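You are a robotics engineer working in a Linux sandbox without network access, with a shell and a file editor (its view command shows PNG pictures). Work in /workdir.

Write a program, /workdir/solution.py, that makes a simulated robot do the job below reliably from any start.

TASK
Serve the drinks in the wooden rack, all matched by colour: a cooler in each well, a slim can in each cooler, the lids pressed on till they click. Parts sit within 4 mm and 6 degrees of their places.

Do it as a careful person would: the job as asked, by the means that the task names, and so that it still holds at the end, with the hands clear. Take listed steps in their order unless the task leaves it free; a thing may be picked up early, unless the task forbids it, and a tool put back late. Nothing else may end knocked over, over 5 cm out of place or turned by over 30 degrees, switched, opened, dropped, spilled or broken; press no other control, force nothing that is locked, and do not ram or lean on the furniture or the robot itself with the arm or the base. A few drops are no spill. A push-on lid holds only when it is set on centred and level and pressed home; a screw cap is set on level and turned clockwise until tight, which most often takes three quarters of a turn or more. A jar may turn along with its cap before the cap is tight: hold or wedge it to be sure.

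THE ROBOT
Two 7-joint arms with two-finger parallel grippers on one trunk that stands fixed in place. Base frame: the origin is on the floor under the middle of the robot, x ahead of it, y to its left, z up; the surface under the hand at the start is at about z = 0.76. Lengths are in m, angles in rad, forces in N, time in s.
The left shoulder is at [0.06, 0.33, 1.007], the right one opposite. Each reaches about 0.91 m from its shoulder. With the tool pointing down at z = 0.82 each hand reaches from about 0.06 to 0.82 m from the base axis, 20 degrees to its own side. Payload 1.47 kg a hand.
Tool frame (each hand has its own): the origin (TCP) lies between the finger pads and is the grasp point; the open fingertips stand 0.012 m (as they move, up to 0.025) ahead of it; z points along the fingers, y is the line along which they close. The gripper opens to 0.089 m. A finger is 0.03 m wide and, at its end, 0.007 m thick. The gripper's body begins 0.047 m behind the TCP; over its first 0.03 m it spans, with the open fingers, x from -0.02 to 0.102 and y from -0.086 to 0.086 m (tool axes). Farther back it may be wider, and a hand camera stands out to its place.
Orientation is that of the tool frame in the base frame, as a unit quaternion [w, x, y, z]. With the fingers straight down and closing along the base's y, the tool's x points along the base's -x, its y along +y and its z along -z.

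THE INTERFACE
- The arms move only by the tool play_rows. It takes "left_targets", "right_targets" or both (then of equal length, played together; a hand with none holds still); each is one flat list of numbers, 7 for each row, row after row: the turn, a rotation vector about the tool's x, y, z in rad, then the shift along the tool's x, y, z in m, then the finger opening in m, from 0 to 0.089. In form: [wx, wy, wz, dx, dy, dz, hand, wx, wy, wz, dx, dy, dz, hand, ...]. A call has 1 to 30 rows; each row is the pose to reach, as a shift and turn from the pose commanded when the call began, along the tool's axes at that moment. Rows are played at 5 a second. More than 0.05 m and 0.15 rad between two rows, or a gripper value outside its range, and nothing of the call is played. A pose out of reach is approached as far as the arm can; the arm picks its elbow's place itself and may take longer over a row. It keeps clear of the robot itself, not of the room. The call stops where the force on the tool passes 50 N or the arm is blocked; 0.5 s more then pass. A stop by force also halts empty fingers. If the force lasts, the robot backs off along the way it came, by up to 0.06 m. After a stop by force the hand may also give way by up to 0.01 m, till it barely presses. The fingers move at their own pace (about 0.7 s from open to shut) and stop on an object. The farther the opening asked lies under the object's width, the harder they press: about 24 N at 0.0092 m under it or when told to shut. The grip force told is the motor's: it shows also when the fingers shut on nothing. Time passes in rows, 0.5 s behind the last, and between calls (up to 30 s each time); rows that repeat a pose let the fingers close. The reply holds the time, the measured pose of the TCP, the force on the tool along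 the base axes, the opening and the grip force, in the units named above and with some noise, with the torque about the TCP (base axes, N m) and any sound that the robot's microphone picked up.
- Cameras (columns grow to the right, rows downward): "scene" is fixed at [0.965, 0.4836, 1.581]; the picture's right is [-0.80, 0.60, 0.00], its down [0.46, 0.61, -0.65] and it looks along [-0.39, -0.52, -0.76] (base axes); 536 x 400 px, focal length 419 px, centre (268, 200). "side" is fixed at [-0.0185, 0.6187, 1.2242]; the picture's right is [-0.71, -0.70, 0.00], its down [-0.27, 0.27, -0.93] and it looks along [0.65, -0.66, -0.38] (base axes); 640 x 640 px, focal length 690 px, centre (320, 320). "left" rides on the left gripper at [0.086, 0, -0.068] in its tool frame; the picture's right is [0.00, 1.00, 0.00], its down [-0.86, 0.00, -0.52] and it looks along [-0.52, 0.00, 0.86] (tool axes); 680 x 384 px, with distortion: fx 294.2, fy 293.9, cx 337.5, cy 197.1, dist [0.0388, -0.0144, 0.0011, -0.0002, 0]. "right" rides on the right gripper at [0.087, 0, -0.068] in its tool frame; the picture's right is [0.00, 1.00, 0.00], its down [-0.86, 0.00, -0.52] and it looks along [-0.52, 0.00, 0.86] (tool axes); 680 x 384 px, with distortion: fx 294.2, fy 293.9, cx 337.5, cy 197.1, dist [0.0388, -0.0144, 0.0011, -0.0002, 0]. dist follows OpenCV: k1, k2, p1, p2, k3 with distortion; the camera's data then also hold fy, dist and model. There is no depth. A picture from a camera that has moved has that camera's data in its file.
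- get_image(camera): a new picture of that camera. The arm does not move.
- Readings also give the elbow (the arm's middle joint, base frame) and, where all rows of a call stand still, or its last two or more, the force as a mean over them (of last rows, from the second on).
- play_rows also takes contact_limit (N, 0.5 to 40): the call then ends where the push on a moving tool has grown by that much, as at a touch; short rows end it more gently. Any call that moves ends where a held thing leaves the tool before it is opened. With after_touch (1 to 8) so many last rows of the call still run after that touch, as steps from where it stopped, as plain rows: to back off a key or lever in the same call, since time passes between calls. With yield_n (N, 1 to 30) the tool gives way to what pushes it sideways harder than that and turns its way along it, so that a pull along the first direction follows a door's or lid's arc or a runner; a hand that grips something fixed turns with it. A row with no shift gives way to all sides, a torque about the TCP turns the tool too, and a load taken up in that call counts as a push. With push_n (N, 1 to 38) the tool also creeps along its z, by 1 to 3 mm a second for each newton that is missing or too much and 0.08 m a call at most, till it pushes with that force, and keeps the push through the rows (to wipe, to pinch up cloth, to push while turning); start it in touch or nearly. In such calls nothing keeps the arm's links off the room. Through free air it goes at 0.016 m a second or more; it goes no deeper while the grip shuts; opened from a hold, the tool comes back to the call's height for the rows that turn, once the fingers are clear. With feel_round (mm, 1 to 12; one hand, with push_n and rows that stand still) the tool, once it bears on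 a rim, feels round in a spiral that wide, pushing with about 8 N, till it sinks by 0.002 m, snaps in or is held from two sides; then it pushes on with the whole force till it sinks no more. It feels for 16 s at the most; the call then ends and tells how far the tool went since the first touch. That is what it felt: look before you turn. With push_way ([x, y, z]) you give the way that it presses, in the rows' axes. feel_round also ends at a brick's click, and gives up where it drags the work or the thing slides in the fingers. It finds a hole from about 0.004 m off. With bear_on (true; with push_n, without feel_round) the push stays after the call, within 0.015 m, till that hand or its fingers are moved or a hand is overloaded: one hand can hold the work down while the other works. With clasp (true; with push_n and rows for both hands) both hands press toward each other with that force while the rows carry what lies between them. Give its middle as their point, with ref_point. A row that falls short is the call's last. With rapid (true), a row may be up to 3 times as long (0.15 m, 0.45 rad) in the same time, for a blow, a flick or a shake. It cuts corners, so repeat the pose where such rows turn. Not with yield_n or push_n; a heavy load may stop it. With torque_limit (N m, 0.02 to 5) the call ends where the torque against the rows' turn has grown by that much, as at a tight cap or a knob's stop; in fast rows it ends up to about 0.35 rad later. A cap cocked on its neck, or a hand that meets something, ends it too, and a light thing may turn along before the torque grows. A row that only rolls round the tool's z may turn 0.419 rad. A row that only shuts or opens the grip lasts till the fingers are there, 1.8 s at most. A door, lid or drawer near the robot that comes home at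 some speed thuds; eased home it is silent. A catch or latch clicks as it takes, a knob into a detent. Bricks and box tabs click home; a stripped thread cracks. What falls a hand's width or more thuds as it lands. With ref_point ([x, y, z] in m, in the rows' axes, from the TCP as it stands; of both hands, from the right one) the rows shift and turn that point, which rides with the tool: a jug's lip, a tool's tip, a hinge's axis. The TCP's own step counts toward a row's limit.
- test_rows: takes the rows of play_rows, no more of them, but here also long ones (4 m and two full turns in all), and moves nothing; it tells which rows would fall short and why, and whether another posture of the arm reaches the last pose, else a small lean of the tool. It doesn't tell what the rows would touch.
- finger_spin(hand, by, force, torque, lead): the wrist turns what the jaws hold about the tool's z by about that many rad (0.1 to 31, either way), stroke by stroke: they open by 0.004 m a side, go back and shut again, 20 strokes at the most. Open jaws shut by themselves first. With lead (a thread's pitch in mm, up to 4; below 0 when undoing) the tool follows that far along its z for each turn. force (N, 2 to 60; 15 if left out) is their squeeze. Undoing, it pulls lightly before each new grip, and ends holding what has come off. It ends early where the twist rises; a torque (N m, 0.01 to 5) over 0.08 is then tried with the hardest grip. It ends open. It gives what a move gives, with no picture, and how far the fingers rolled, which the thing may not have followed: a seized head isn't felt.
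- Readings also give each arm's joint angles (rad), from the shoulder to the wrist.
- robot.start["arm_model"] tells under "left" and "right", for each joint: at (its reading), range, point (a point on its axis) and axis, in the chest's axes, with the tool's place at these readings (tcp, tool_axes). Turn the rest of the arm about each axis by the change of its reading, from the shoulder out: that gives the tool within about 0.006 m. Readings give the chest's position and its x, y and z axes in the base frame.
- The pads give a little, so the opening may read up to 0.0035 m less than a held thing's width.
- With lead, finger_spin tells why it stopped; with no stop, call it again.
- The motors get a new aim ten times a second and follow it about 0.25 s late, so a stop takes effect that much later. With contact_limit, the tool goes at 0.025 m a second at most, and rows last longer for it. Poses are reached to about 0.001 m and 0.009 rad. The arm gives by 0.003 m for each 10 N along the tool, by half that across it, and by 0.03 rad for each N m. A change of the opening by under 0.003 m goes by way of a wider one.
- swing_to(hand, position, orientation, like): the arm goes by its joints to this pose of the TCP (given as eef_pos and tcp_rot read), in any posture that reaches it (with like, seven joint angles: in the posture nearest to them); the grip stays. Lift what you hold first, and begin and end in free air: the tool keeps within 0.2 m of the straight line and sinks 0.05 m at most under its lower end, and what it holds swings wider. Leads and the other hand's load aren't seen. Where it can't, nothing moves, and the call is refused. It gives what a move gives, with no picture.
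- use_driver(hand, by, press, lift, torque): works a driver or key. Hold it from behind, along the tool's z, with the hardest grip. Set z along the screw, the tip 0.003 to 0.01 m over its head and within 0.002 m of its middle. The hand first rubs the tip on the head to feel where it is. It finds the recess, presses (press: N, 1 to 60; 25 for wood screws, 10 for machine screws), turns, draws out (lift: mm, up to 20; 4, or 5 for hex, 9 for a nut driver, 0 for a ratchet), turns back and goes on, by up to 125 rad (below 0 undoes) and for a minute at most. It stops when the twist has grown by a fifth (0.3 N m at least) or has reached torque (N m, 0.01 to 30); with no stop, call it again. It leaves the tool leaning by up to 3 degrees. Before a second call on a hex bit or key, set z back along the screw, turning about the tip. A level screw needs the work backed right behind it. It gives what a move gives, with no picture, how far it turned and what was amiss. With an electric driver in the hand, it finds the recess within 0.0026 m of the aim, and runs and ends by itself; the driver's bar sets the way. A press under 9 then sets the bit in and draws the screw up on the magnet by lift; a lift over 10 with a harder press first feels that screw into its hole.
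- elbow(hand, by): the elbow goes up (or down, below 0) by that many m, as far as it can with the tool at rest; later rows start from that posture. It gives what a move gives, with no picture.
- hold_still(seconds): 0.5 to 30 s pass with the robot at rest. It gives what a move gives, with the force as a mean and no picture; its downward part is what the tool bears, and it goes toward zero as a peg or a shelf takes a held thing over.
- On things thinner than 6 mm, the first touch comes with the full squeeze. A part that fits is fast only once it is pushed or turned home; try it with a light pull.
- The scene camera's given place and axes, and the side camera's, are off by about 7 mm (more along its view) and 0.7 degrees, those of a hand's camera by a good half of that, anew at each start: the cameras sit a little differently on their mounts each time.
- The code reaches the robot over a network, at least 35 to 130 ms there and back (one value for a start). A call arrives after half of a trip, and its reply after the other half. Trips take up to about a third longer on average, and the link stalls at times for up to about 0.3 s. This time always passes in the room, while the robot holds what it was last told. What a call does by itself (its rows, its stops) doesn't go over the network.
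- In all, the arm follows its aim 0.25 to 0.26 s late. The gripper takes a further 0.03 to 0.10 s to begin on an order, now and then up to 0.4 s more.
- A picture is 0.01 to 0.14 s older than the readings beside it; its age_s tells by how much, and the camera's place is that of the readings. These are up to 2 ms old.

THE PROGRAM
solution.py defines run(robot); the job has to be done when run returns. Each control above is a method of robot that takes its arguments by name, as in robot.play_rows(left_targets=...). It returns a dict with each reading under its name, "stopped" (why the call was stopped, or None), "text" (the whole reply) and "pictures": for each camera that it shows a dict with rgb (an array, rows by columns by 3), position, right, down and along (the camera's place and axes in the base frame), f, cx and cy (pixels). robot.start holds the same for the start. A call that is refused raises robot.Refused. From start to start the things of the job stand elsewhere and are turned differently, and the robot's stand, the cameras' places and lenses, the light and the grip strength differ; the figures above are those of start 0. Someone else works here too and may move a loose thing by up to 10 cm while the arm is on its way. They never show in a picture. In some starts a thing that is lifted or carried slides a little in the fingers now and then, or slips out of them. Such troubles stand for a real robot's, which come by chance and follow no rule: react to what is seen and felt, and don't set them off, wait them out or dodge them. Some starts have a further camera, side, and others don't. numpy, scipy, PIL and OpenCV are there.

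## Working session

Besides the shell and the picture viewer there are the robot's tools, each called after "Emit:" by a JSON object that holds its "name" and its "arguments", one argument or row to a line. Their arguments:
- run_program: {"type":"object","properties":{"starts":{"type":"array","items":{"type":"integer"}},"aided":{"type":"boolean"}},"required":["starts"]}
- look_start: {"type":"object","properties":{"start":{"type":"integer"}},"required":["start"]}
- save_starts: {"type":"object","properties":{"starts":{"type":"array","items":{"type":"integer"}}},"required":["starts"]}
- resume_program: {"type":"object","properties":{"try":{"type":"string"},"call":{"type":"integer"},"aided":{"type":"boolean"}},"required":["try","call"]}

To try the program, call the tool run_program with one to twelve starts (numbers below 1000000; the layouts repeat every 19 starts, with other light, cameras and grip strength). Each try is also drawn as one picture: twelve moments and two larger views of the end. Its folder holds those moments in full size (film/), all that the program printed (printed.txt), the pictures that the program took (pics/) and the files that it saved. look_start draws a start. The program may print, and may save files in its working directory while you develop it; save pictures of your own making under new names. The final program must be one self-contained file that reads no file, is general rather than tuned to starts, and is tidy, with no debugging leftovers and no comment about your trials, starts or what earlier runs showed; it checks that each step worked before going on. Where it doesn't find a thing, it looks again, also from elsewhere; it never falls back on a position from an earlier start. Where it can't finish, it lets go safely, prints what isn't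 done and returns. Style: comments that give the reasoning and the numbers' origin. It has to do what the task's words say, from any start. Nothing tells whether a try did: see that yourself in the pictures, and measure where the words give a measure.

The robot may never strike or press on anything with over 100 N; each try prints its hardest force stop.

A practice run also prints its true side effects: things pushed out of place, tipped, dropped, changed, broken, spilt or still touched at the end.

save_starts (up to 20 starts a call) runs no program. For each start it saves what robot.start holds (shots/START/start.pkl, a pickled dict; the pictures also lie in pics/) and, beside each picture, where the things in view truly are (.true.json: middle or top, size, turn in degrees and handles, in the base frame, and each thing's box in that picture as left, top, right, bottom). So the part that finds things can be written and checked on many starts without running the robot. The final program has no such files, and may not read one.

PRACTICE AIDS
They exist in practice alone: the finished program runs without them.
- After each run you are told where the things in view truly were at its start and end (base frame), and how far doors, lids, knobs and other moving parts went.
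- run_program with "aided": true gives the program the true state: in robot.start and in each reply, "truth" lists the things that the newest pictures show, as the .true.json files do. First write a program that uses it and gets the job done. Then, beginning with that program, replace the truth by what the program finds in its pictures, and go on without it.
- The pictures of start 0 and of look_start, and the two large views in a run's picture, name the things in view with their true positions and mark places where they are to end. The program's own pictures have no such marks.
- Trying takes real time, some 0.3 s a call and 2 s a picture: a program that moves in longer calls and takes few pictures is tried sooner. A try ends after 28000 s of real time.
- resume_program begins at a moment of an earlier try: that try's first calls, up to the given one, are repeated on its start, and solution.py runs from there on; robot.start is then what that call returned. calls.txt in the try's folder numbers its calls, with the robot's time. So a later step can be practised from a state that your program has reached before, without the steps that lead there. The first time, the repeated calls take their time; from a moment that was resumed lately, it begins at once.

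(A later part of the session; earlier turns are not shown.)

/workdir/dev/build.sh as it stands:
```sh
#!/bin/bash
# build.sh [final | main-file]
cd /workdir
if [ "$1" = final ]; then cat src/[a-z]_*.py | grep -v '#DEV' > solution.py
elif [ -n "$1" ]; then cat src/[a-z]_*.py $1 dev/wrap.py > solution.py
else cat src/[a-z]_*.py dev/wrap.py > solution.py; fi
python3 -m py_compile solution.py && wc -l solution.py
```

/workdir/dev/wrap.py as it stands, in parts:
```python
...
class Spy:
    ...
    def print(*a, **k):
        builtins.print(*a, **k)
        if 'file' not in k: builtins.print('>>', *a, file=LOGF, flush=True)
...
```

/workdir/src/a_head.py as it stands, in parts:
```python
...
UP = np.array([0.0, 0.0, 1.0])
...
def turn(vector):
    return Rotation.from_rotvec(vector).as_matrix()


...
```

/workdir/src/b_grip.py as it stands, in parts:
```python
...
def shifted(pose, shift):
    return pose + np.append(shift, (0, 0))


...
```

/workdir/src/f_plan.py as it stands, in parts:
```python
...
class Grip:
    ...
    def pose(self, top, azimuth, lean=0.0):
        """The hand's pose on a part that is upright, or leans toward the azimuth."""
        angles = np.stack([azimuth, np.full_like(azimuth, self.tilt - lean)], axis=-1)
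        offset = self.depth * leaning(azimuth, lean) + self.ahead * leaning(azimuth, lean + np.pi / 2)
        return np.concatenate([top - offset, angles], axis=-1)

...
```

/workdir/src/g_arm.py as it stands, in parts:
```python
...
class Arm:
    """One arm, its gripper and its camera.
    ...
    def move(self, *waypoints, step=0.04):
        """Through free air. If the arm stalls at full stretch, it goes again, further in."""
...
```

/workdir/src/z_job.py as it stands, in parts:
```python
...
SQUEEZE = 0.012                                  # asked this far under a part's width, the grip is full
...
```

Emit:
{"name": "resume_program", "arguments": {
  "try": "039_start421",
  "call": 118,
  "aided": true
}}

```text
start 421: the program ran to its end; ended at 272 s after 3 calls; force stops 0; side effects: none; picture: runs/040_start421/film.png
truly, at the start (base frame, m): drinks rack middle [0.739, -0.232, 0.777], turned -91.0 degrees; red can cooler middle [0.54, 0.116, 0.809], turned -91.0 degrees; slim red can middle [0.627, -0.066, 0.832], turned -111.0 degrees; yellow can cooler middle [0.721, 0.021, 0.809], turned -91.0 degrees; slim yellow can middle [0.537, 0.026, 0.832], turned -97.0 degrees; green can cooler middle [0.632, 0.114, 0.809], turned -91.0 degrees; slim green can middle [0.535, -0.064, 0.832], turned -83.0 degrees; blue can cooler middle [0.887, 0.012, 0.804], turned 170.0 degrees; slim blue can middle [0.629, 0.024, 0.832], turned -69.0 degrees; red can lid middle [0.724, 0.111, 0.773], turned -91.0 degrees; yellow can lid middle [0.726, 0.201, 0.773], turned -91.0 degrees; green can lid middle [0.542, 0.206, 0.773], turned -91.0 degrees; blue can lid middle [0.634, 0.204, 0.773], turned -91.0 degrees; salt shaker middle [0.59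, -0.31, 0.804], turned -90.0 degrees; tumbler middle [0.61, -0.45, 0.806], turned -90.0 degrees; serving tray middle [0.631, 0.069, 0.764], turned -91.0 degrees
truly, at the end (base frame, m): drinks rack middle [0.739, -0.232, 0.777], turned -91.0 degrees; red can cooler middle [0.692, -0.182, 0.818], turned -151.0 degrees; slim red can middle [0.627, -0.066, 0.832], turned -111.0 degrees; yellow can cooler middle [0.691, -0.28, 0.818], turned -123.0 degrees; slim yellow can middle [0.537, 0.026, 0.832], turned -97.0 degrees; green can cooler middle [0.787, -0.186, 0.818], turned -124.0 degrees; slim green can middle [0.535, -0.064, 0.832], turned -83.0 degrees; blue can cooler middle [0.924, 0.002, 0.804], turned 152.0 degrees; slim blue can middle [0.629, 0.024, 0.832], turned -69.0 degrees; red can lid middle [0.724, 0.111, 0.773], turned -91.0 degrees; yellow can lid middle [0.726, 0.201, 0.773], turned -91.0 degrees; green can lid middle [0.542, 0.206, 0.773], turned -91.0 degrees; blue can lid middle [0.634, 0.204, 0.773], turned -91.0 degrees; sound switch middle [0.988, 0.083, 0.971], slid to 0.0 (shut 0.0, open 0.007); repeat switch middle [0.988, 0.083, 0.948], slid to 0.0 (shut 0.0, open 0.007); orange can ring pull middle [0.864, 0.131, 0.888], turned to -0.0 degrees (shut 0.0, open 100.0)
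truly, parts that move: selector tape button slides from 0 (shut) to 3 (open) mm: -0 at the start, -0 to -0 on the way, -0 at the end; selector second input button slides from 0 (shut) to 3 (open) mm: -0 at the start, -0 to -0 on the way, -0 at the end; selector fifth input button slides from 0 (shut) to 3 (open) mm: -0 at the start, -0 to -0 on the way, -0 at the end; selector sixth input button slides from 0 (shut) to 3 (open) mm: -0 at the start, -0 to -0 on the way, -0 at the end; orange can ring pull turns from 0 (shut) to 100 (open) degrees: -0 at the start, -0 to -0 on the way, -0 at the end; cassette slot flap turns from 0 (shut) to 90 (open) degrees: -0 at the start, -0 to -0 on the way, -0 at the end; sound switch slides from 0 (shut) to 7 (open) mm: 0 at the start, 0 to 0 on the way, 0 at the end; repeat switch slides from 0 (shut) to 7 (open) mm: 0 at the start, 0 to 0 on the way, 0 at the end
time_s: 269.2
left_eef_pos: [0.8568, 0.017, 1.02]
left_tcp_rot: [0.024, 0.916, -0.049, 0.397]
left_force: [0.1, -0.4, -0.2]
left_moment: [-0.04, 0.01, 0.0]
left_grip_width: 0.049
left_finger_force: 0.0
left_joint angles: [0.353, 1.045, 0.164, 0.663, -0.534, 0.689, 0.552]
left_elbow: [0.3187, 0.2268, 1.1112]
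right_eef_pos: [0.3592, -0.3807, 1.1384]
right_tcp_rot: [0.001, 0.988, 0.002, 0.152]
right_force: [-0.4, 0.2, -0.9]
right_moment: [0.02, 0.0, -0.01]
right_grip_width: 0.0749
right_finger_force: 0.1
right_joint angles: [-0.017, -0.824, -0.113, 2.304, -0.052, 1.353, -0.106]
right_elbow: [-0.1168, -0.3317, 1.2425]
left joints allow a turn about the tool's z of: [3.665, -2.793]
chest position: [-0.0002, 0.0, 1.0072]
chest axes: [[1.0, 0.0, 0.0], [0.0, 1.0, 0.0], [0.0, 0.0, 1.0]]
heard: thud
stopped in row 13 (left hand): the held thing left the tool; the commanded pose is now the measured one
{'name': 'blue can cooler', 'centre': [0.924, 0.002, 0.804], 'size': [0.061, 0.061, 0.088], 'yaw': 152.0, 'tilt': 0, 'foot_top_z': [0.76, 0.848]}
{'name': 'blue can cooler', 'centre': [0.924, 0.002, 0.804], 'size': [0.061, 0.061, 0.088], 'yaw': 152.0, 'tilt': 0, 'foot_top_z': [0.76, 0.848]}
```

```bash
cd /workdir; cp dev/final_039.py solution.py; ls runs | tail -3
```

```text
039_start418
039_start421
040_start421
```

```bash
cd /workdir; cat > dev/m_lift.py <<'EOF'


def run(robot):
    arm = Arm(robot, "left")
    arm.opening = 0.061 - SQUEEZE
    def show(tag):
        r2 = robot.get_image(camera="left")
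        for t in r2["truth"]:
            if "blue can cooler" in t["name"]:
                rel = (np.array(t["centre"]) + [0, 0, 0.044] - arm.pose[:3]) * 1000
                print(tag, "pose", arm.pose[:3] * 1000, "tilt %.1f" % np.degrees(arm.pose[4]), "rel", turn([0, 0, -arm.pose[3]]) @ rel, "ctilt", t["tilt"], "w %.1f" % (arm.width * 1000))
    show("start")
    try:
        for k in range(9):
            arm.move(shifted(arm.aim, 0.02 * UP), step=0.03)
            show(k)
    except Trouble as t:
        print(t); show("lost")
EOF
bash dev/build.sh dev/m_lift.py
```

```text
1581 solution.py
```

Emit:
{"name": "resume_program", "arguments": {
  "try": "039_start421",
  "call": 117,
  "aided": true
}}

```text
start 421: the program ran to its end; ended at 276 s after 15 calls; force stops 0; side effects: none; picture: runs/041_start421/film.png
truly, at the start (base frame, m): drinks rack middle [0.739, -0.232, 0.777], turned -91.0 degrees; red can cooler middle [0.54, 0.116, 0.809], turned -91.0 degrees; slim red can middle [0.627, -0.066, 0.832], turned -111.0 degrees; yellow can cooler middle [0.721, 0.021, 0.809], turned -91.0 degrees; slim yellow can middle [0.537, 0.026, 0.832], turned -97.0 degrees; green can cooler middle [0.632, 0.114, 0.809], turned -91.0 degrees; slim green can middle [0.535, -0.064, 0.832], turned -83.0 degrees; blue can cooler middle [0.887, 0.012, 0.804], turned 170.0 degrees; slim blue can middle [0.629, 0.024, 0.832], turned -69.0 degrees; red can lid middle [0.724, 0.111, 0.773], turned -91.0 degrees; yellow can lid middle [0.726, 0.201, 0.773], turned -91.0 degrees; green can lid middle [0.542, 0.206, 0.773], turned -91.0 degrees; blue can lid middle [0.634, 0.204, 0.773], turned -91.0 degrees; salt shaker middle [0.59, -0.31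, 0.804], turned -90.0 degrees; tumbler middle [0.61, -0.45, 0.806], turned -90.0 degrees; serving tray middle [0.631, 0.069, 0.764], turned -91.0 degrees
truly, at the end (base frame, m): drinks rack middle [0.739, -0.232, 0.777], turned -91.0 degrees; red can cooler middle [0.692, -0.182, 0.818], turned -151.0 degrees; slim red can middle [0.627, -0.066, 0.832], turned -111.0 degrees; yellow can cooler middle [0.691, -0.28, 0.818], turned -123.0 degrees; slim yellow can middle [0.537, 0.026, 0.832], turned -97.0 degrees; green can cooler middle [0.787, -0.186, 0.818], turned -124.0 degrees; slim green can middle [0.535, -0.064, 0.832], turned -83.0 degrees; blue can cooler middle [0.888, 0.015, 0.804], turned 156.0 degrees; slim blue can middle [0.629, 0.024, 0.832], turned -69.0 degrees; red can lid middle [0.724, 0.111, 0.773], turned -91.0 degrees; yellow can lid middle [0.726, 0.201, 0.773], turned -91.0 degrees; green can lid middle [0.542, 0.206, 0.773], turned -91.0 degrees; blue can lid middle [0.634, 0.204, 0.773], turned -91.0 degrees; sound switch middle [0.988, 0.083, 0.971], slid to 0.0 (shut 0.0, open 0.007); orange can ring pull middle [0.864, 0.131, 0.888], turned to -0.0 degrees (shut 0.0, open 100.0); repeat switch middle [0.988, 0.083, 0.948], slid to 0.0 (shut 0.0, open 0.007)
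truly, parts that move: selector tape button slides from 0 (shut) to 3 (open) mm: -0 at the start, -0 to -0 on the way, -0 at the end; selector second input button slides from 0 (shut) to 3 (open) mm: -0 at the start, -0 to -0 on the way, -0 at the end; selector fifth input button slides from 0 (shut) to 3 (open) mm: -0 at the start, -0 to -0 on the way, -0 at the end; selector sixth input button slides from 0 (shut) to 3 (open) mm: -0 at the start, -0 to -0 on the way, -0 at the end; orange can ring pull turns from 0 (shut) to 100 (open) degrees: -0 at the start, -0 to -0 on the way, -0 at the end; cassette slot flap turns from 0 (shut) to 90 (open) degrees: -0 at the start, -0 to -0 on the way, -0 at the end; sound switch slides from 0 (shut) to 7 (open) mm: 0 at the start, 0 to 0 on the way, 0 at the end; repeat switch slides from 0 (shut) to 7 (open) mm: 0 at the start, 0 to 0 on the way, 0 at the end
start pose [870.2  12.6 844.6] tilt 47.0 rel [16.9  0.2  3.4] ctilt 0 w 60.6
0 pose [870.6  13.  864.3] tilt 46.9 rel [16.4  0.7  3.7] ctilt 1 w 60.6
1 pose [870.6  12.  884.7] tilt 46.9 rel [16.4  0.7  3.3] ctilt 1 w 60.6
2 pose [869.5  13.  904.5] tilt 46.9 rel [16.6 -0.2  3.5] ctilt 1 w 60.6
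3 pose [867.7  14.9 924.5] tilt 46.9 rel [16.4 -0.2  3.5] ctilt 0 w 60.6
4 pose [867.3  14.1 944.1] tilt 46.9 rel [16.7  0.7  2.9] ctilt 1 w 60.6
5 pose [866.6  13.9 964.6] tilt 46.9 rel [  21.2    3.4 -116.6] ctilt 0 w 48.9
the left hand lost what it held
lost pose [866.5  13.6 963.8] tilt 46.9 rel [  21.2    3.7 -115.8] ctilt 0 w 48.9
```

```bash
cd /workdir; cp dev/final_039.py solution.py
```

```text
(no output)
```

```bash
cd /workdir; cmp solution.py dev/final_039.py && echo same
```

```text
same
```

Emit:
{"name": "run_program", "arguments": {
  "starts": [500,501,502,503,504,505,506,507,508,509,510,511]
}}

```text
start 500: the program ran to its end; ended at 588 s after 290 calls; force stops 0; side effects: none; picture: runs/042_start500/film.png
truly, at the start (base frame, m): drinks rack middle [0.742, -0.235, 0.777], turned -91.0 degrees; red can cooler middle [0.563, 0.105, 0.809], turned -90.0 degrees; slim red can middle [0.655, -0.075, 0.832], turned -110.0 degrees; yellow can cooler middle [0.863, 0.0, 0.804], turned 64.0 degrees; slim yellow can middle [0.563, 0.015, 0.832], turned -96.0 degrees; green can cooler middle [0.644, 0.105, 0.809], turned -168.0 degrees; slim green can middle [0.563, -0.075, 0.832], turned -82.0 degrees; blue can cooler middle [0.747, -0.075, 0.809], turned -90.0 degrees; slim blue can middle [0.655, 0.015, 0.832], turned -68.0 degrees; red can lid middle [0.733, 0.122, 0.773], turned -93.0 degrees; yellow can lid middle [0.747, 0.195, 0.773], turned -90.0 degrees; green can lid middle [0.563, 0.195, 0.773], turned -90.0 degrees; blue can lid middle [0.644, 0.195, 0.773], turned 20.0 degrees; salt shaker middle [0.59, -0.31, 0.804], turned -90.0 degrees; serving tray middle [0.655, 0.06, 0.764], turned -90.0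 degrees; tumbler middle [0.61, -0.45, 0.806], turned -90.0 degrees
truly, at the end (base frame, m): drinks rack middle [0.741, -0.236, 0.777], turned -90.0 degrees; red can cooler middle [0.694, -0.188, 0.818], turned -160.0 degrees; slim red can middle [0.693, -0.187, 0.846], turned -128.0 degrees; yellow can cooler middle [0.693, -0.283, 0.818], turned 68.0 degrees; slim yellow can middle [0.694, -0.282, 0.846], turned -126.0 degrees; green can cooler middle [0.79, -0.188, 0.818], turned -133.0 degrees; slim green can middle [0.79, -0.188, 0.846], turned -105.0 degrees; blue can cooler middle [0.789, -0.283, 0.818], turned -106.0 degrees; slim blue can middle [0.79, -0.283, 0.846], turned -109.0 degrees; red can lid middle [0.693, -0.187, 0.916], turned -145.0 degrees; yellow can lid middle [0.694, -0.282, 0.916], turned 132.0 degrees; green can lid middle [0.79, -0.188, 0.916], turned -103.0 degrees; blue can lid middle [0.79, -0.283, 0.916], turned 12.0 degrees; salt shaker middle [0.59, -0.31, 0.804], turned -90.0 degrees; tumbler middle [0.61, -0.45, 0.806], turned -90.0 degrees
truly, parts that move: orange can ring pull turns from 0 (shut) to 100 (open) degrees: -0 at the start, -0 to -0 on the way, -0 at the end; cassette slot flap turns from 0 (shut) to 90 (open) degrees: -0 at the start, -0 to -0 on the way, -0 at the end; tracking knob turns from -90 (shut) to 90 (open) degrees: -0 at the start, -0 to -0 on the way, -0 at the end; sound switch slides from 0 (shut) to 7 (open) mm: 0 at the start, 0 to 0 on the way, 0 at the end; repeat switch slides from 0 (shut) to 7 (open) mm: 0 at the start, 0 to 0 on the way, 0 at the end; key lock switch slides from 0 (shut) to 7 (open) mm: 0 at the start, 0 to 0 on the way, 0 at the end; recorder record button slides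 from 0 (shut) to 2 (open) mm: -0 at the start, -0 to -0 on the way, -0 at the end
All four drinks are served.

start 501: the program ran to its end; ended at 716 s after 338 calls; force stops 0; side effects: none; picture: runs/042_start501/film.png
truly, at the start (base frame, m): drinks rack middle [0.728, -0.188, 0.777], turned -89.0 degrees; red can cooler middle [0.563, 0.155, 0.809], turned -90.0 degrees; slim red can middle [0.655, -0.025, 0.832], turned -110.0 degrees; yellow can cooler middle [0.747, 0.065, 0.809], turned -90.0 degrees; slim yellow can middle [0.582, 0.061, 0.832], turned -91.0 degrees; green can cooler middle [0.655, 0.155, 0.809], turned -90.0 degrees; slim green can middle [0.545, -0.039, 0.832], turned 135.0 degrees; blue can cooler middle [0.874, -0.017, 0.804], turned -136.0 degrees; slim blue can middle [0.655, 0.065, 0.832], turned -68.0 degrees; red can lid middle [0.747, 0.155, 0.773], turned -90.0 degrees; yellow can lid middle [0.747, 0.245, 0.773], turned -90.0 degrees; green can lid middle [0.563, 0.245, 0.773], turned -90.0 degrees; blue can lid middle [0.655, 0.245, 0.773], turned -90.0 degrees; salt shaker middle [0.59, -0.26, 0.804], turned -90.0 degrees; serving tray middle [0.655, 0.11, 0.764], turned -90.0 degrees; tumbler middle [0.61, -0.4, 0.806], turned -90.0 degrees
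truly, at the end (base frame, m): drinks rack middle [0.728, -0.188, 0.777], turned -89.0 degrees; red can cooler middle [0.679, -0.142, 0.818], turned -113.0 degrees; slim red can middle [0.679, -0.143, 0.846], turned -128.0 degrees; yellow can cooler middle [0.682, -0.238, 0.818], turned -118.0 degrees; slim yellow can middle [0.682, -0.238, 0.846], turned -119.0 degrees; green can cooler middle [0.776, -0.14, 0.818], turned -142.0 degrees; slim green can middle [0.776, -0.14, 0.846], turned 126.0 degrees; blue can cooler middle [0.778, -0.236, 0.818], turned -127.0 degrees; slim blue can middle [0.778, -0.236, 0.846], turned -65.0 degrees; red can lid middle [0.679, -0.143, 0.916], turned -91.0 degrees; yellow can lid middle [0.682, -0.238, 0.916], turned -170.0 degrees; green can lid middle [0.776, -0.14, 0.916], turned -109.0 degrees; blue can lid middle [0.778, -0.236, 0.916], turned -117.0 degrees; salt shaker middle [0.59, -0.26, 0.804], turned -90.0 degrees; tumbler middle [0.61, -0.4, 0.806], turned -90.0 degrees
truly, parts that move: tracking knob turns from -90 (shut) to 90 (open) degrees: -0 at the start, -0 to -0 on the way, -0 at the end; orange can ring pull turns from 0 (shut) to 100 (open) degrees: -0 at the start, -0 to -0 on the way, -0 at the end; cassette slot flap turns from 0 (shut) to 90 (open) degrees: -0 at the start, -0 to -0 on the way, -0 at the end; key lock switch slides from 0 (shut) to 7 (open) mm: 0 at the start, 0 to 0 on the way, 0 at the end; repeat switch slides from 0 (shut) to 7 (open) mm: 0 at the start, 0 to 0 on the way, 0 at the end; recorder record button slides from 0 (shut) to 2 (open) mm: -0 at the start, -0 to -0 on the way, -0 at the end
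Looking again: the right hand lost what it held.
All four drinks are served.

start 502: the program ran to its end; ended at 659 s after 331 calls; force stops 0; side effects: none; picture: runs/042_start502/film.png
truly, at the start (base frame, m): drinks rack middle [0.745, -0.23, 0.777], turned -90.0 degrees; red can cooler middle [0.546, 0.109, 0.809], turned -88.0 degrees; slim red can middle [0.644, -0.068, 0.832], turned -108.0 degrees; yellow can cooler middle [0.733, 0.025, 0.809], turned -88.0 degrees; slim yellow can middle [0.549, 0.019, 0.832], turned -94.0 degrees; green can cooler middle [0.638, 0.112, 0.809], turned -88.0 degrees; slim green can middle [0.557, -0.157, 0.827], turned -153.0 degrees; blue can cooler middle [0.736, -0.065, 0.809], turned -88.0 degrees; slim blue can middle [0.641, 0.022, 0.832], turned -66.0 degrees; red can lid middle [0.732, 0.12, 0.773], turned -63.0 degrees; yellow can lid middle [0.727, 0.205, 0.773], turned -88.0 degrees; green can lid middle [0.543, 0.199, 0.773], turned -88.0 degrees; blue can lid middle [0.635, 0.202, 0.773], turned -88.0 degrees; salt shaker middle [0.59, -0.31, 0.804], turned -90.0 degrees; serving tray middle [0.639, 0.067, 0.764], turned -88.0 degrees; popcorn bowl middle [0.715, 0.387, 0.825], turned -90.0 degrees
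truly, at the end (base frame, m): drinks rack middle [0.745, -0.23, 0.777], turned -90.0 degrees; red can cooler middle [0.696, -0.183, 0.818], turned -154.0 degrees; slim red can middle [0.696, -0.183, 0.846], turned -127.0 degrees; yellow can cooler middle [0.698, -0.279, 0.818], turned -125.0 degrees; slim yellow can middle [0.699, -0.279, 0.846], turned -125.0 degrees; green can cooler middle [0.793, -0.183, 0.818], turned -137.0 degrees; slim green can middle [0.794, -0.183, 0.846], turned -160.0 degrees; blue can cooler middle [0.794, -0.279, 0.818], turned -120.0 degrees; slim blue can middle [0.794, -0.278, 0.846], turned -108.0 degrees; red can lid middle [0.696, -0.183, 0.916], turned -105.0 degrees; yellow can lid middle [0.699, -0.279, 0.916], turned -99.0 degrees; green can lid middle [0.794, -0.184, 0.916], turned -102.0 degrees; blue can lid middle [0.794, -0.278, 0.916], turned -97.0 degrees; salt shaker middle [0.59, -0.31, 0.804], turned -90.0 degrees; tumbler middle [0.61, -0.45, 0.806], turned -90.0 degrees
truly, parts that move: orange can ring pull turns from 0 (shut) to 100 (open) degrees: -0 at the start, -0 to -0 on the way, -0 at the end; cassette slot flap turns from 0 (shut) to 90 (open) degrees: -0 at the start, -0 to -0 on the way, -0 at the end; tracking knob turns from -90 (shut) to 90 (open) degrees: -0 at the start, -0 to -0 on the way, -0 at the end; sound switch slides from 0 (shut) to 7 (open) mm: 0 at the start, 0 to 0 on the way, 0 at the end; repeat switch slides from 0 (shut) to 7 (open) mm: 0 at the start, 0 to 0 on the way, 0 at the end
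Looking again: the red lid does not show where it should be.
All four drinks are served.

start 503: the program ran to its end; ended at 556 s after 272 calls; force stops 0; side effects: none; picture: runs/042_start503/film.png
truly, at the start (base frame, m): drinks rack middle [0.745, -0.18, 0.777], turned -90.0 degrees; red can cooler middle [0.563, 0.155, 0.809], turned -90.0 degrees; slim red can middle [0.655, -0.025, 0.832], turned -110.0 degrees; yellow can cooler middle [0.747, 0.065, 0.809], turned -90.0 degrees; slim yellow can middle [0.563, 0.065, 0.832], turned -96.0 degrees; green can cooler middle [0.646, 0.153, 0.809], turned 70.0 degrees; slim green can middle [0.563, -0.025, 0.832], turned -82.0 degrees; blue can cooler middle [0.747, -0.025, 0.809], turned -90.0 degrees; slim blue can middle [0.655, 0.065, 0.832], turned -68.0 degrees; red can lid middle [0.747, 0.155, 0.773], turned -90.0 degrees; yellow can lid middle [0.747, 0.245, 0.773], turned -90.0 degrees; green can lid middle [0.534, 0.329, 0.768], turned 62.0 degrees; blue can lid middle [0.655, 0.245, 0.773], turned -90.0 degrees; salt shaker middle [0.59, -0.26, 0.804], turned -90.0 degrees
truly, at the end (base frame, m): drinks rack middle [0.745, -0.18, 0.777], turned -90.0 degrees; red can cooler middle [0.698, -0.131, 0.818], turned -79.0 degrees; slim red can middle [0.698, -0.131, 0.846], turned -90.0 degrees; yellow can cooler middle [0.697, -0.228, 0.818], turned -126.0 degrees; slim yellow can middle [0.697, -0.228, 0.846], turned -125.0 degrees; green can cooler middle [0.793, -0.132, 0.818], turned 23.0 degrees; slim green can middle [0.794, -0.131, 0.846], turned -136.0 degrees; blue can cooler middle [0.794, -0.228, 0.818], turned -120.0 degrees; slim blue can middle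 [0.794, -0.228, 0.846], turned -109.0 degrees; red can lid middle [0.698, -0.131, 0.916], turned -89.0 degrees; yellow can lid middle [0.697, -0.228, 0.916], turned -169.0 degrees; green can lid middle [0.794, -0.131, 0.916], turned 30.0 degrees; blue can lid middle [0.794, -0.228, 0.916], turned -118.0 degrees; salt shaker middle [0.59, -0.26, 0.804], turned -90.0 degrees; tumbler middle [0.61, -0.4, 0.806], turned -90.0 degrees
truly, parts that move: tracking knob turns from -90 (shut) to 90 (open) degrees: -0 at the start, -0 to -0 on the way, -0 at the end; orange can ring pull turns from 0 (shut) to 100 (open) degrees: -0 at the start, -0 to -0 on the way, -0 at the end; cassette slot flap turns from 0 (shut) to 90 (open) degrees: -0 at the start, -0 to -0 on the way, -0 at the end; key lock switch slides from 0 (shut) to 7 (open) mm: 0 at the start, 0 to 0 on the way, 0 at the end; television power button slides from 0 (shut) to 3 (open) mm: -0 at the start, -0 to -0 on the way, -0 at the end
All four drinks are served.

start 504: the program ran to its end; ended at 537 s after 270 calls; force stops 0; side effects: none; picture: runs/042_start504/film.png
truly, at the start (base frame, m): drinks rack middle [0.755, -0.237, 0.777], turned -88.0 degrees; red can cooler middle [0.54, 0.108, 0.809], turned -91.0 degrees; slim red can middle [0.63, -0.073, 0.832], turned -111.0 degrees; yellow can cooler middle [0.723, 0.016, 0.809], turned -91.0 degrees; slim yellow can middle [0.539, 0.018, 0.832], turned -97.0 degrees; green can cooler middle [0.632, 0.107, 0.809], turned -91.0 degrees; slim green can middle [0.539, -0.141, 0.827], turned 68.0 degrees; blue can cooler middle [0.722, -0.074, 0.809], turned -91.0 degrees; slim blue can middle [0.647, 0.017, 0.832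], turned 79.0 degrees; red can lid middle [0.724, 0.106, 0.773], turned -91.0 degrees; yellow can lid middle [0.734, 0.186, 0.773], turned -11.0 degrees; green can lid middle [0.531, 0.186, 0.773], turned 73.0 degrees; blue can lid middle [0.633, 0.197, 0.773], turned -91.0 degrees; salt shaker middle [0.59, -0.31, 0.804], turned -90.0 degrees; tumbler middle [0.61, -0.45, 0.806], turned -90.0 degrees; serving tray middle [0.632, 0.062, 0.764], turned -91.0 degrees
truly, at the end (base frame, m): drinks rack middle [0.755, -0.237, 0.777], turned -88.0 degrees; red can cooler middle [0.706, -0.19, 0.818], turned -139.0 degrees; slim red can middle [0.706, -0.19, 0.846], turned -130.0 degrees; yellow can cooler middle [0.709, -0.286, 0.818], turned -99.0 degrees; slim yellow can middle [0.71, -0.286, 0.846], turned -125.0 degrees; green can cooler middle [0.801, -0.189, 0.818], turned -64.0 degrees; slim green can middle [0.802, -0.189, 0.846], turned 61.0 degrees; blue can cooler middle [0.805, -0.283, 0.818], turned -122.0 degrees; slim blue can middle [0.805, -0.283, 0.846], turned 45.0 degrees; red can lid middle [0.706, -0.19, 0.916], turned -134.0 degrees; yellow can lid middle [0.71, -0.286, 0.916], turned -22.0 degrees; green can lid middle [0.802, -0.189, 0.916], turned 35.0 degrees; blue can lid middle [0.805, -0.283, 0.916], turned -99.0 degrees; salt shaker middle [0.59, -0.31, 0.804], turned -90.0 degrees; tumbler middle [0.61, -0.45, 0.806], turned -90.0 degrees
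truly, parts that move: orange can ring pull turns from 0 (shut) to 100 (open) degrees: -0 at the start, -0 to -0 on the way, -0 at the end; tracking knob turns from -90 (shut) to 90 (open) degrees: -0 at the start, -0 to -0 on the way, -0 at the end; cassette slot flap turns from 0 (shut) to 90 (open) degrees: -0 at the start, -0 to -0 on the way, -0 at the end; sound switch slides from 0 (shut) to 7 (open) mm: 0 at the start, 0 to 0 on the way, 0 at the end; repeat switch slides from 0 (shut) to 7 (open) mm: 0 at the start, 0 to 0 on the way, 0 at the end
All four drinks are served.

start 505: the program ran to its end; ended at 799 s after 368 calls; force stops 0; side effects: none; picture: runs/042_start505/film.png
truly, at the start (base frame, m): drinks rack middle [0.742, -0.186, 0.777], turned -88.0 degrees; red can cooler middle [0.563, 0.155, 0.809], turned -90.0 degrees; slim red can middle [0.655, -0.025, 0.832], turned -110.0 degrees; yellow can cooler middle [0.747, 0.065, 0.809], turned -90.0 degrees; slim yellow can middle [0.563, 0.065, 0.832], turned -96.0 degrees; green can cooler middle [0.655, 0.155, 0.809], turned -90.0 degrees; slim green can middle [0.563, -0.025, 0.832], turned -82.0 degrees; blue can cooler middle [0.858, -0.006, 0.804], turned -99.0 degrees; slim blue can middle [0.648, 0.073, 0.832], turned 65.0 degrees; red can lid middle [0.747, 0.155, 0.773], turned -90.0 degrees; yellow can lid middle [0.747, 0.245, 0.773], turned -90.0 degrees; green can lid middle [0.579, 0.253, 0.773], turned 73.0 degrees; blue can lid middle [0.655, 0.245, 0.773], turned -90.0 degrees; salt shaker middle [0.59, -0.26, 0.804], turned -90.0 degrees; tumbler middle [0.61, -0.4, 0.806], turned -90.0 degrees; serving tray middle [0.655, 0.11, 0.764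], turned -90.0 degrees
truly, at the end (base frame, m): drinks rack middle [0.742, -0.186, 0.777], turned -88.0 degrees; red can cooler middle [0.693, -0.139, 0.818], turned -78.0 degrees; slim red can middle [0.693, -0.139, 0.846], turned -128.0 degrees; yellow can cooler middle [0.696, -0.237, 0.818], turned -119.0 degrees; slim yellow can middle [0.696, -0.237, 0.846], turned -125.0 degrees; green can cooler middle [0.789, -0.137, 0.818], turned -121.0 degrees; slim green can middle [0.79, -0.137, 0.846], turned -121.0 degrees; blue can cooler middle [0.791, -0.232, 0.818], turned -114.0 degrees; slim blue can middle [0.792, -0.233, 0.846], turned 11.0 degrees; red can lid middle [0.693, -0.139, 0.916], turned -90.0 degrees; yellow can lid middle [0.696, -0.237, 0.916], turned -169.0 degrees; green can lid middle [0.79, -0.137, 0.916], turned 92.0 degrees; blue can lid middle [0.792, -0.233, 0.916], turned -119.0 degrees; salt shaker middle [0.59, -0.26, 0.804], turned -90.0 degrees; tumbler middle [0.61, -0.4, 0.806], turned -90.0 degrees
truly, parts that move: orange can ring pull turns from 0 (shut) to 100 (open) degrees: -0 at the start, -0 to -0 on the way, -0 at the end; cassette slot flap turns from 0 (shut) to 90 (open) degrees: -0 at the start, -0 to -0 on the way, -0 at the end; tracking knob turns from -90 (shut) to 90 (open) degrees: -0 at the start, -0 to -0 on the way, -0 at the end; sound switch slides from 0 (shut) to 7 (open) mm: 0 at the start, 0 to 0 on the way, 0 at the end; repeat switch slides from 0 (shut) to 7 (open) mm: 0 at the start, 0 to 0 on the way, 0 at the end; key lock switch slides from 0 (shut) to 7 (open) mm: 0 at the start, 0 to 0 on the way, 0 at the end
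Looking again: the blue cooler does not show where it should be.
All four drinks are served.

start 506: the program ran to its end; ended at 726 s after 347 calls; force stops 0; side effects: none; picture: runs/042_start506/film.png
truly, at the start (base frame, m): drinks rack middle [0.745, -0.18, 0.777], turned -90.0 degrees; red can cooler middle [0.574, 0.143, 0.809], turned -104.0 degrees; slim red can middle [0.655, -0.025, 0.832], turned -110.0 degrees; yellow can cooler middle [0.747, 0.065, 0.809], turned -90.0 degrees; slim yellow can middle [0.563, 0.065, 0.832], turned -96.0 degrees; green can cooler middle [0.655, 0.155, 0.809], turned -90.0 degrees; slim green can middle [0.563, -0.025, 0.832], turned -82.0 degrees; blue can cooler middle [0.859, -0.013, 0.804], turned -127.0 degrees; slim blue can middle [0.664, 0.057, 0.832], turned 85.0 degrees; red can lid middle [0.747, 0.155, 0.773], turned -90.0 degrees; yellow can lid middle [0.747, 0.245, 0.773], turned -90.0 degrees; green can lid middle [0.582, 0.251, 0.773], turned -93.0 degrees; blue can lid middle [0.672, 0.247, 0.773], turned 95.0 degrees; salt shaker middle [0.59, -0.26, 0.804], turned -90.0 degrees; tumbler middle [0.61, -0.4, 0.806], turned -90.0 degrees
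truly, at the end (base frame, m): drinks rack middle [0.745, -0.18, 0.777], turned -90.0 degrees; red can cooler middle [0.697, -0.132, 0.818], turned -107.0 degrees; slim red can middle [0.697, -0.132, 0.846], turned -90.0 degrees; yellow can cooler middle [0.697, -0.227, 0.818], turned -172.0 degrees; slim yellow can middle [0.697, -0.228, 0.846], turned -125.0 degrees; green can cooler middle [0.794, -0.131, 0.818], turned -129.0 degrees; slim green can middle [0.794, -0.132, 0.846], turned -135.0 degrees; blue can cooler middle [0.793, -0.227, 0.818], turned -118.0 degrees; slim blue can middle [0.793, -0.227, 0.846], turned 46.0 degrees; red can lid middle [0.697, -0.132, 0.916], turned -89.0 degrees; yellow can lid middle [0.697, -0.228, 0.916], turned -169.0 degrees; green can lid middle [0.794, -0.132, 0.916], turned -81.0 degrees; blue can lid middle [0.793, -0.227, 0.916], turned 75.0 degrees; salt shaker middle [0.59, -0.26, 0.804], turned -90.0 degrees; tumbler middle [0.61, -0.4, 0.806], turned -90.0 degrees
truly, parts that move: selector second input button slides from 0 (shut) to 3 (open) mm: -0 at the start, -0 to -0 on the way, -0 at the end; selector third input button slides from 0 (shut) to 3 (open) mm: -0 at the start, -0 to -0 on the way, -0 at the end; selector sixth input button slides from 0 (shut) to 3 (open) mm: -0 at the start, -0 to -0 on the way, -0 at the end; selector fifth input button slides from 0 (shut) to 3 (open) mm: -0 at the start, -0 to -0 on the way, -0 at the end; orange can ring pull turns from 0 (shut) to 100 (open) degrees: -0 at the start, -0 to -0 on the way, -0 at the end; cassette slot flap turns from 0 (shut) to 90 (open) degrees: -0 at the start, -0 to -0 on the way, -0 at the end; key lock switch slides from 0 (shut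) to 7 (open) mm: 0 at the start, 0 to 0 on the way, 0 at the end; television power button slides from 0 (shut) to 3 (open) mm: -0 at the start, -0 to -0 on the way, -0 at the end
Looking again: the yellow cooler does not show where it should be.
All four drinks are served.

start 507: the program ran to its end; ended at 674 s after 333 calls; force stops 0; side effects: none; picture: runs/042_start507/film.png
truly, at the start (base frame, m): drinks rack middle [0.745, -0.182, 0.777], turned -90.0 degrees; red can cooler middle [0.552, 0.163, 0.809], turned -91.0 degrees; slim red can middle [0.615, -0.004, 0.832], turned 90.0 degrees; yellow can cooler middle [0.843, -0.015, 0.804], turned -19.0 degrees; slim yellow can middle [0.55, 0.073, 0.832], turned -97.0 degrees; green can cooler middle [0.644, 0.162, 0.809], turned -91.0 degrees; slim green can middle [0.531, -0.027, 0.832], turned 134.0 degrees; blue can cooler middle [0.733, -0.02, 0.809], turned -91.0 degrees; slim blue can middle [0.678, 0.084, 0.832], turned 88.0 degrees; red can lid middle [0.719, 0.171, 0.773], turned -84.0 degrees; yellow can lid middle [0.737, 0.25, 0.773], turned -91.0 degrees; green can lid middle [0.553, 0.253, 0.773], turned -91.0 degrees; blue can lid middle [0.658, 0.248, 0.773], turned -1.0 degrees; salt shaker middle [0.59, -0.26, 0.804], turned -90.0 degrees; tumbler middle [0.61, -0.4, 0.806], turned -90.0 degrees; serving tray middle [0.643, 0.117, 0.764], turned -91.0 degrees
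truly, at the end (base frame, m): drinks rack middle [0.745, -0.182, 0.777], turned -90.0 degrees; red can cooler middle [0.698, -0.133, 0.818], turned -126.0 degrees; slim red can middle [0.698, -0.132, 0.846], turned 84.0 degrees; yellow can cooler middle [0.697, -0.23, 0.818], turned -17.0 degrees; slim yellow can middle [0.698, -0.23, 0.846], turned -127.0 degrees; green can cooler middle [0.794, -0.134, 0.818], turned -71.0 degrees; slim green can middle [0.795, -0.134, 0.846], turned 79.0 degrees; blue can cooler middle [0.794, -0.23, 0.818], turned -125.0 degrees; slim blue can middle [0.795, -0.23, 0.846], turned 62.0 degrees; red can lid middle [0.698, -0.132, 0.916], turned -69.0 degrees; yellow can lid middle [0.698, -0.23, 0.916], turned -163.0 degrees; green can lid middle [0.795, -0.134, 0.916], turned -88.0 degrees; blue can lid middle [0.795, -0.23, 0.916], turned -38.0 degrees; salt shaker middle [0.59, -0.26, 0.804], turned -90.0 degrees; tumbler middle [0.61, -0.4, 0.806], turned -90.0 degrees
truly, parts that move: orange can ring pull turns from 0 (shut) to 100 (open) degrees: -0 at the start, -0 to -0 on the way, -0 at the end; cassette slot flap turns from 0 (shut) to 90 (open) degrees: -0 at the start, -0 to -0 on the way, -0 at the end; tracking knob turns from -90 (shut) to 90 (open) degrees: -0 at the start, -0 to -0 on the way, -0 at the end; sound switch slides from 0 (shut) to 7 (open) mm: 0 at the start, 0 to 0 on the way, 0 at the end; repeat switch slides from 0 (shut) to 7 (open) mm: 0 at the start, 0 to 0 on the way, 0 at the end; key lock switch slides from 0 (shut) to 7 (open) mm: 0 at the start, 0 to 0 on the way, 0 at the end
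Looking again: the blue lid does not show where it should be.
All four drinks are served.

start 508: the program ran to its end; ended at 706 s after 347 calls; force stops 0; side effects: none; picture: runs/042_start508/film.png
truly, at the start (base frame, m): drinks rack middle [0.749, -0.184, 0.777], turned -86.0 degrees; red can cooler middle [0.549, 0.168, 0.809], turned -91.0 degrees; slim red can middle [0.667, -0.029, 0.832], turned 84.0 degrees; yellow can cooler middle [0.731, 0.074, 0.809], turned -91.0 degrees; slim yellow can middle [0.547, 0.078, 0.832], turned -97.0 degrees; green can cooler middle [0.641, 0.166, 0.809], turned -91.0 degrees; slim green can middle [0.577, -0.1, 0.827], turned 82.0 degrees; blue can cooler middle [0.881, -0.015, 0.804], turned 143.0 degrees; slim blue can middle [0.639, 0.076, 0.832], turned -69.0 degrees; red can lid middle [0.733, 0.164, 0.773], turned -91.0 degrees; yellow can lid middle [0.734, 0.254, 0.773], turned -91.0 degrees; green can lid middle [0.55, 0.258, 0.773], turned -91.0 degrees; blue can lid middle [0.66, 0.256, 0.773], turned -96.0 degrees; salt shaker middle [0.59, -0.26, 0.804], turned -90.0 degrees; serving tray middle [0.64, 0.121, 0.764], turned -91.0 degrees
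truly, at the end (base frame, m): drinks rack middle [0.749, -0.184, 0.777], turned -86.0 degrees; red can cooler middle [0.697, -0.139, 0.818], turned -105.0 degrees; slim red can middle [0.697, -0.138, 0.846], turned 67.0 degrees; yellow can cooler middle [0.704, -0.234, 0.818], turned -122.0 degrees; slim yellow can middle [0.704, -0.234, 0.846], turned -129.0 degrees; green can cooler middle [0.794, -0.131, 0.818], turned -124.0 degrees; slim green can middle [0.794, -0.131, 0.846], turned 35.0 degrees; blue can cooler middle [0.801, -0.227, 0.818], turned 151.0 degrees; slim blue can middle [0.801, -0.228, 0.846], turned -90.0 degrees; red can lid middle [0.697, -0.138, 0.916], turned -84.0 degrees; yellow can lid middle [0.704, -0.234, 0.916], turned -172.0 degrees; green can lid middle [0.794, -0.131, 0.916], turned -137.0 degrees; blue can lid middle [0.801, -0.228, 0.916], turned -117.0 degrees; salt shaker middle [0.59, -0.26, 0.804], turned -90.0 degrees; tumbler middle [0.61, -0.4, 0.806], turned -90.0 degrees
truly, parts that move: selector sixth input button slides from 0 (shut) to 3 (open) mm: -0 at the start, -0 to -0 on the way, -0 at the end; orange can ring pull turns from 0 (shut) to 100 (open) degrees: -0 at the start, -0 to -0 on the way, -0 at the end; sound switch slides from 0 (shut) to 7 (open) mm: 0 at the start, 0 to 0 on the way, 0 at the end; repeat switch slides from 0 (shut) to 7 (open) mm: 0 at the start, 0 to 0 on the way, 0 at the end; key lock switch slides from 0 (shut) to 7 (open) mm: 0 at the start, 0 to 0 on the way, 0 at the end
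Looking again: the green lid does not show where it should be.
All four drinks are served.

start 509: the program ran to its end; ended at 887 s after 418 calls; force stops 0; side effects: none; picture: runs/042_start509/film.png
truly, at the start (base frame, m): drinks rack middle [0.745, -0.13, 0.777], turned -90.0 degrees; red can cooler middle [0.563, 0.278, 0.809], turned 117.0 degrees; slim red can middle [0.655, 0.025, 0.832], turned -110.0 degrees; yellow can cooler middle [0.747, 0.115, 0.809], turned -90.0 degrees; slim yellow can middle [0.578, 0.141, 0.832], turned -171.0 degrees; green can cooler middle [0.655, 0.205, 0.809], turned -90.0 degrees; slim green can middle [0.562, 0.043, 0.832], turned 18.0 degrees; blue can cooler middle [0.747, 0.025, 0.809], turned -90.0 degrees; slim blue can middle [0.655, 0.115, 0.832], turned -68.0 degrees; red can lid middle [0.747, 0.205, 0.773], turned -90.0 degrees; yellow can lid middle [0.747, 0.295, 0.773], turned -90.0 degrees; green can lid middle [0.541, 0.43, 0.768], turned 113.0 degrees; blue can lid middle [0.655, 0.295, 0.773], turned -90.0 degrees; salt shaker middle [0.59, -0.21, 0.804], turned -90.0 degrees; tumbler middle [0.61, -0.35, 0.806], turned -90.0 degrees; serving tray middle [0.655, 0.16, 0.764], turned -90.0 degrees
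truly, at the end (base frame, m): drinks rack middle [0.745, -0.13, 0.777], turned -90.0 degrees; red can cooler middle [0.698, -0.082, 0.818], turned 91.0 degrees; slim red can middle [0.698, -0.081, 0.846], turned -97.0 degrees; yellow can cooler middle [0.698, -0.178, 0.818], turned -83.0 degrees; slim yellow can middle [0.698, -0.178, 0.846], turned 160.0 degrees; green can cooler middle [0.793, -0.082, 0.818], turned -78.0 degrees; slim green can middle [0.793, -0.082, 0.846], turned 29.0 degrees; blue can cooler middle [0.794, -0.179, 0.818], turned -119.0 degrees; slim blue can middle [0.794, -0.179, 0.846], turned -63.0 degrees; red can lid middle [0.698, -0.081, 0.916], turned -128.0 degrees; yellow can lid middle [0.698, -0.178, 0.916], turned -86.0 degrees; green can lid middle [0.793, -0.082, 0.916], turned 72.0 degrees; blue can lid middle [0.794, -0.179, 0.916], turned -117.0 degrees; tumbler middle [0.61, -0.35, 0.806], turned -90.0 degrees; salt shaker middle [0.59, -0.21, 0.804], turned -90.0 degrees
truly, parts that move: orange can ring pull turns from 0 (shut) to 100 (open) degrees: -0 at the start, -0 to -0 on the way, -0 at the end; tracking knob turns from -90 (shut) to 90 (open) degrees: -0 at the start, -0 to -0 on the way, -0 at the end; cassette slot flap turns from 0 (shut) to 90 (open) degrees: -0 at the start, -0 to -0 on the way, -0 at the end; sound switch slides from 0 (shut) to 7 (open) mm: 0 at the start, 0 to 0 on the way, 0 at the end; repeat switch slides from 0 (shut) to 7 (open) mm: 0 at the start, 0 to 0 on the way, 0 at the end
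Looking again: the left hand was at the end of its reach.
Looking again: the yellow lid does not show where it should be.
All four drinks are served.

start 510: the program ran to its end; ended at 719 s after 339 calls; force stops 0; side effects: none; picture: runs/042_start510/film.png
truly, at the start (base frame, m): drinks rack middle [0.743, -0.184, 0.777], turned -94.0 degrees; red can cooler middle [0.549, 0.162, 0.809], turned -90.0 degrees; slim red can middle [0.641, -0.018, 0.832], turned -110.0 degrees; yellow can cooler middle [0.733, 0.072, 0.809], turned -90.0 degrees; slim yellow can middle [0.541, 0.058, 0.832], turned -5.0 degrees; green can cooler middle [0.641, 0.162, 0.809], turned -90.0 degrees; slim green can middle [0.556, -0.025, 0.832], turned 89.0 degrees; blue can cooler middle [0.733, -0.018, 0.809], turned -90.0 degrees; slim blue can middle [0.641, 0.072, 0.832], turned -68.0 degrees; red can lid middle [0.733, 0.162, 0.773], turned -90.0 degrees; yellow can lid middle [0.733, 0.252, 0.773], turned -90.0 degrees; green can lid middle [0.549, 0.252, 0.773], turned -90.0 degrees; blue can lid middle [0.641, 0.252, 0.773], turned -90.0 degrees; salt shaker middle [0.59, -0.26, 0.804], turned -90.0 degrees; tumbler middle [0.61, -0.4, 0.806], turned -90.0 degrees; serving tray middle [0.641, 0.117, 0.764], turned -90.0 degrees
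truly, at the end (base frame, m): drinks rack middle [0.742, -0.188, 0.777], turned -93.0 degrees; red can cooler middle [0.697, -0.137, 0.818], turned -143.0 degrees; slim red can middle [0.697, -0.137, 0.846], turned -107.0 degrees; yellow can cooler middle [0.692, -0.233, 0.818], turned -94.0 degrees; slim yellow can middle [0.692, -0.234, 0.846], turned -35.0 degrees; green can cooler middle [0.793, -0.142, 0.818], turned -121.0 degrees; slim green can middle [0.794, -0.142, 0.846], turned 27.0 degrees; blue can cooler middle [0.788, -0.238, 0.818], turned -129.0 degrees; slim blue can middle [0.787, -0.239, 0.846], turned -110.0 degrees; red can lid middle [0.697, -0.137, 0.916], turned -90.0 degrees; yellow can lid middle [0.692, -0.234, 0.916], turned -170.0 degrees; green can lid middle [0.794, -0.142, 0.916], turned -73.0 degrees; blue can lid middle [0.787, -0.239, 0.916], turned -110.0 degrees; salt shaker middle [0.59, -0.26, 0.804], turned -90.0 degrees; tumbler middle [0.61, -0.4, 0.806], turned -90.0 degrees
truly, parts that move: orange can ring pull turns from 0 (shut) to 100 (open) degrees: -0 at the start, -0 to -0 on the way, -0 at the end; cassette slot flap turns from 0 (shut) to 90 (open) degrees: -0 at the start, -0 to -0 on the way, -0 at the end; tracking knob turns from -90 (shut) to 90 (open) degrees: -0 at the start, -0 to -0 on the way, -0 at the end; sound switch slides from 0 (shut) to 7 (open) mm: 0 at the start, 0 to 0 on the way, 0 at the end; repeat switch slides from 0 (shut) to 7 (open) mm: 0 at the start, 0 to 0 on the way, 0 at the end
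Looking again: the blue lid does not show where it should be.
All four drinks are served.

start 511: the program ran to its end; ended at 562 s after 272 calls; force stops 0; side effects: none; picture: runs/042_start511/film.png
truly, at the start (base frame, m): drinks rack middle [0.745, -0.13, 0.777], turned -90.0 degrees; red can cooler middle [0.563, 0.205, 0.809], turned -90.0 degrees; slim red can middle [0.655, 0.025, 0.832], turned -110.0 degrees; yellow can cooler middle [0.747, 0.115, 0.809], turned -90.0 degrees; slim yellow can middle [0.563, 0.115, 0.832], turned -96.0 degrees; green can cooler middle [0.655, 0.205, 0.809], turned -90.0 degrees; slim green can middle [0.545, 0.014, 0.832], turned 70.0 degrees; blue can cooler middle [0.877, 0.025, 0.804], turned 162.0 degrees; slim blue can middle [0.655, 0.115, 0.832], turned -68.0 degrees; red can lid middle [0.747, 0.205, 0.773], turned -90.0 degrees; yellow can lid middle [0.747, 0.295, 0.773], turned -90.0 degrees; green can lid middle [0.552, 0.299, 0.773], turned 89.0 degrees; blue can lid middle [0.655, 0.295, 0.773], turned -90.0 degrees; salt shaker middle [0.59, -0.21, 0.804], turned -90.0 degrees; tumbler middle [0.61, -0.35, 0.806], turned -90.0 degrees; serving tray middle [0.655, 0.16, 0.764], turned -90.0 degrees
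truly, at the end (base frame, m): drinks rack middle [0.745, -0.13, 0.777], turned -90.0 degrees; red can cooler middle [0.697, -0.083, 0.818], turned -86.0 degrees; slim red can middle [0.696, -0.084, 0.846], turned -105.0 degrees; yellow can cooler middle [0.698, -0.178, 0.818], turned -88.0 degrees; slim yellow can middle [0.698, -0.179, 0.846], turned -126.0 degrees; green can cooler middle [0.793, -0.082, 0.818], turned -67.0 degrees; slim green can middle [0.793, -0.082, 0.846], turned 61.0 degrees; blue can cooler middle [0.793, -0.178, 0.818], turned 128.0 degrees; slim blue can middle [0.794, -0.178, 0.846], turned -101.0 degrees; red can lid middle [0.696, -0.084, 0.916], turned -119.0 degrees; yellow can lid middle [0.698, -0.179, 0.916], turned -163.0 degrees; green can lid middle [0.793, -0.082, 0.916], turned 55.0 degrees; blue can lid middle [0.794, -0.178, 0.916], turned -117.0 degrees; tumbler middle [0.61, -0.35, 0.806], turned -90.0 degrees; salt shaker middle [0.59, -0.21, 0.804], turned -90.0 degrees
truly, parts that move: orange can ring pull turns from 0 (shut) to 100 (open) degrees: -0 at the start, -0 to -0 on the way, -0 at the end; selector sixth input button slides from 0 (shut) to 3 (open) mm: -0 at the start, -0 to -0 on the way, -0 at the end; cassette slot flap turns from 0 (shut) to 90 (open) degrees: -0 at the start, -0 to -0 on the way, -0 at the end; television power button slides from 0 (shut) to 3 (open) mm: -0 at the start, -0 to -0 on the way, -0 at the end; key lock switch slides from 0 (shut) to 7 (open) mm: 0 at the start, 0 to 0 on the way, 0 at the end; recorder record button slides from 0 (shut) to 2 (open) mm: -0 at the start, -0 to -0 on the way, -0 at the end
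All four drinks are served.
```

```bash
cd /workdir; cmp solution.py dev/final_039.py && echo same; grep -vE "play_rows$|get_image$" runs/042_start509/calls.txt | tr '\n' ';'; echo; for s in 500 501 502 503 504 505 506 507 508 509 510 511; do echo -n "$s: "; grep -c hold_still runs/042_start$s/calls.txt; done
```

```text
same
1 3.7 s swing_to;2 7.0 s swing_to;99 201.1 s hold_still;102 204.2 s hold_still;105 207.3 s hold_still;108 210.5 s hold_still;114 232.3 s swing_to;315 652.4 s hold_still;
500: 0
501: 1
502: 1
503: 0
504: 0
505: 1
506: 1
507: 1
508: 1
509: 5
510: 1
511: 0
```

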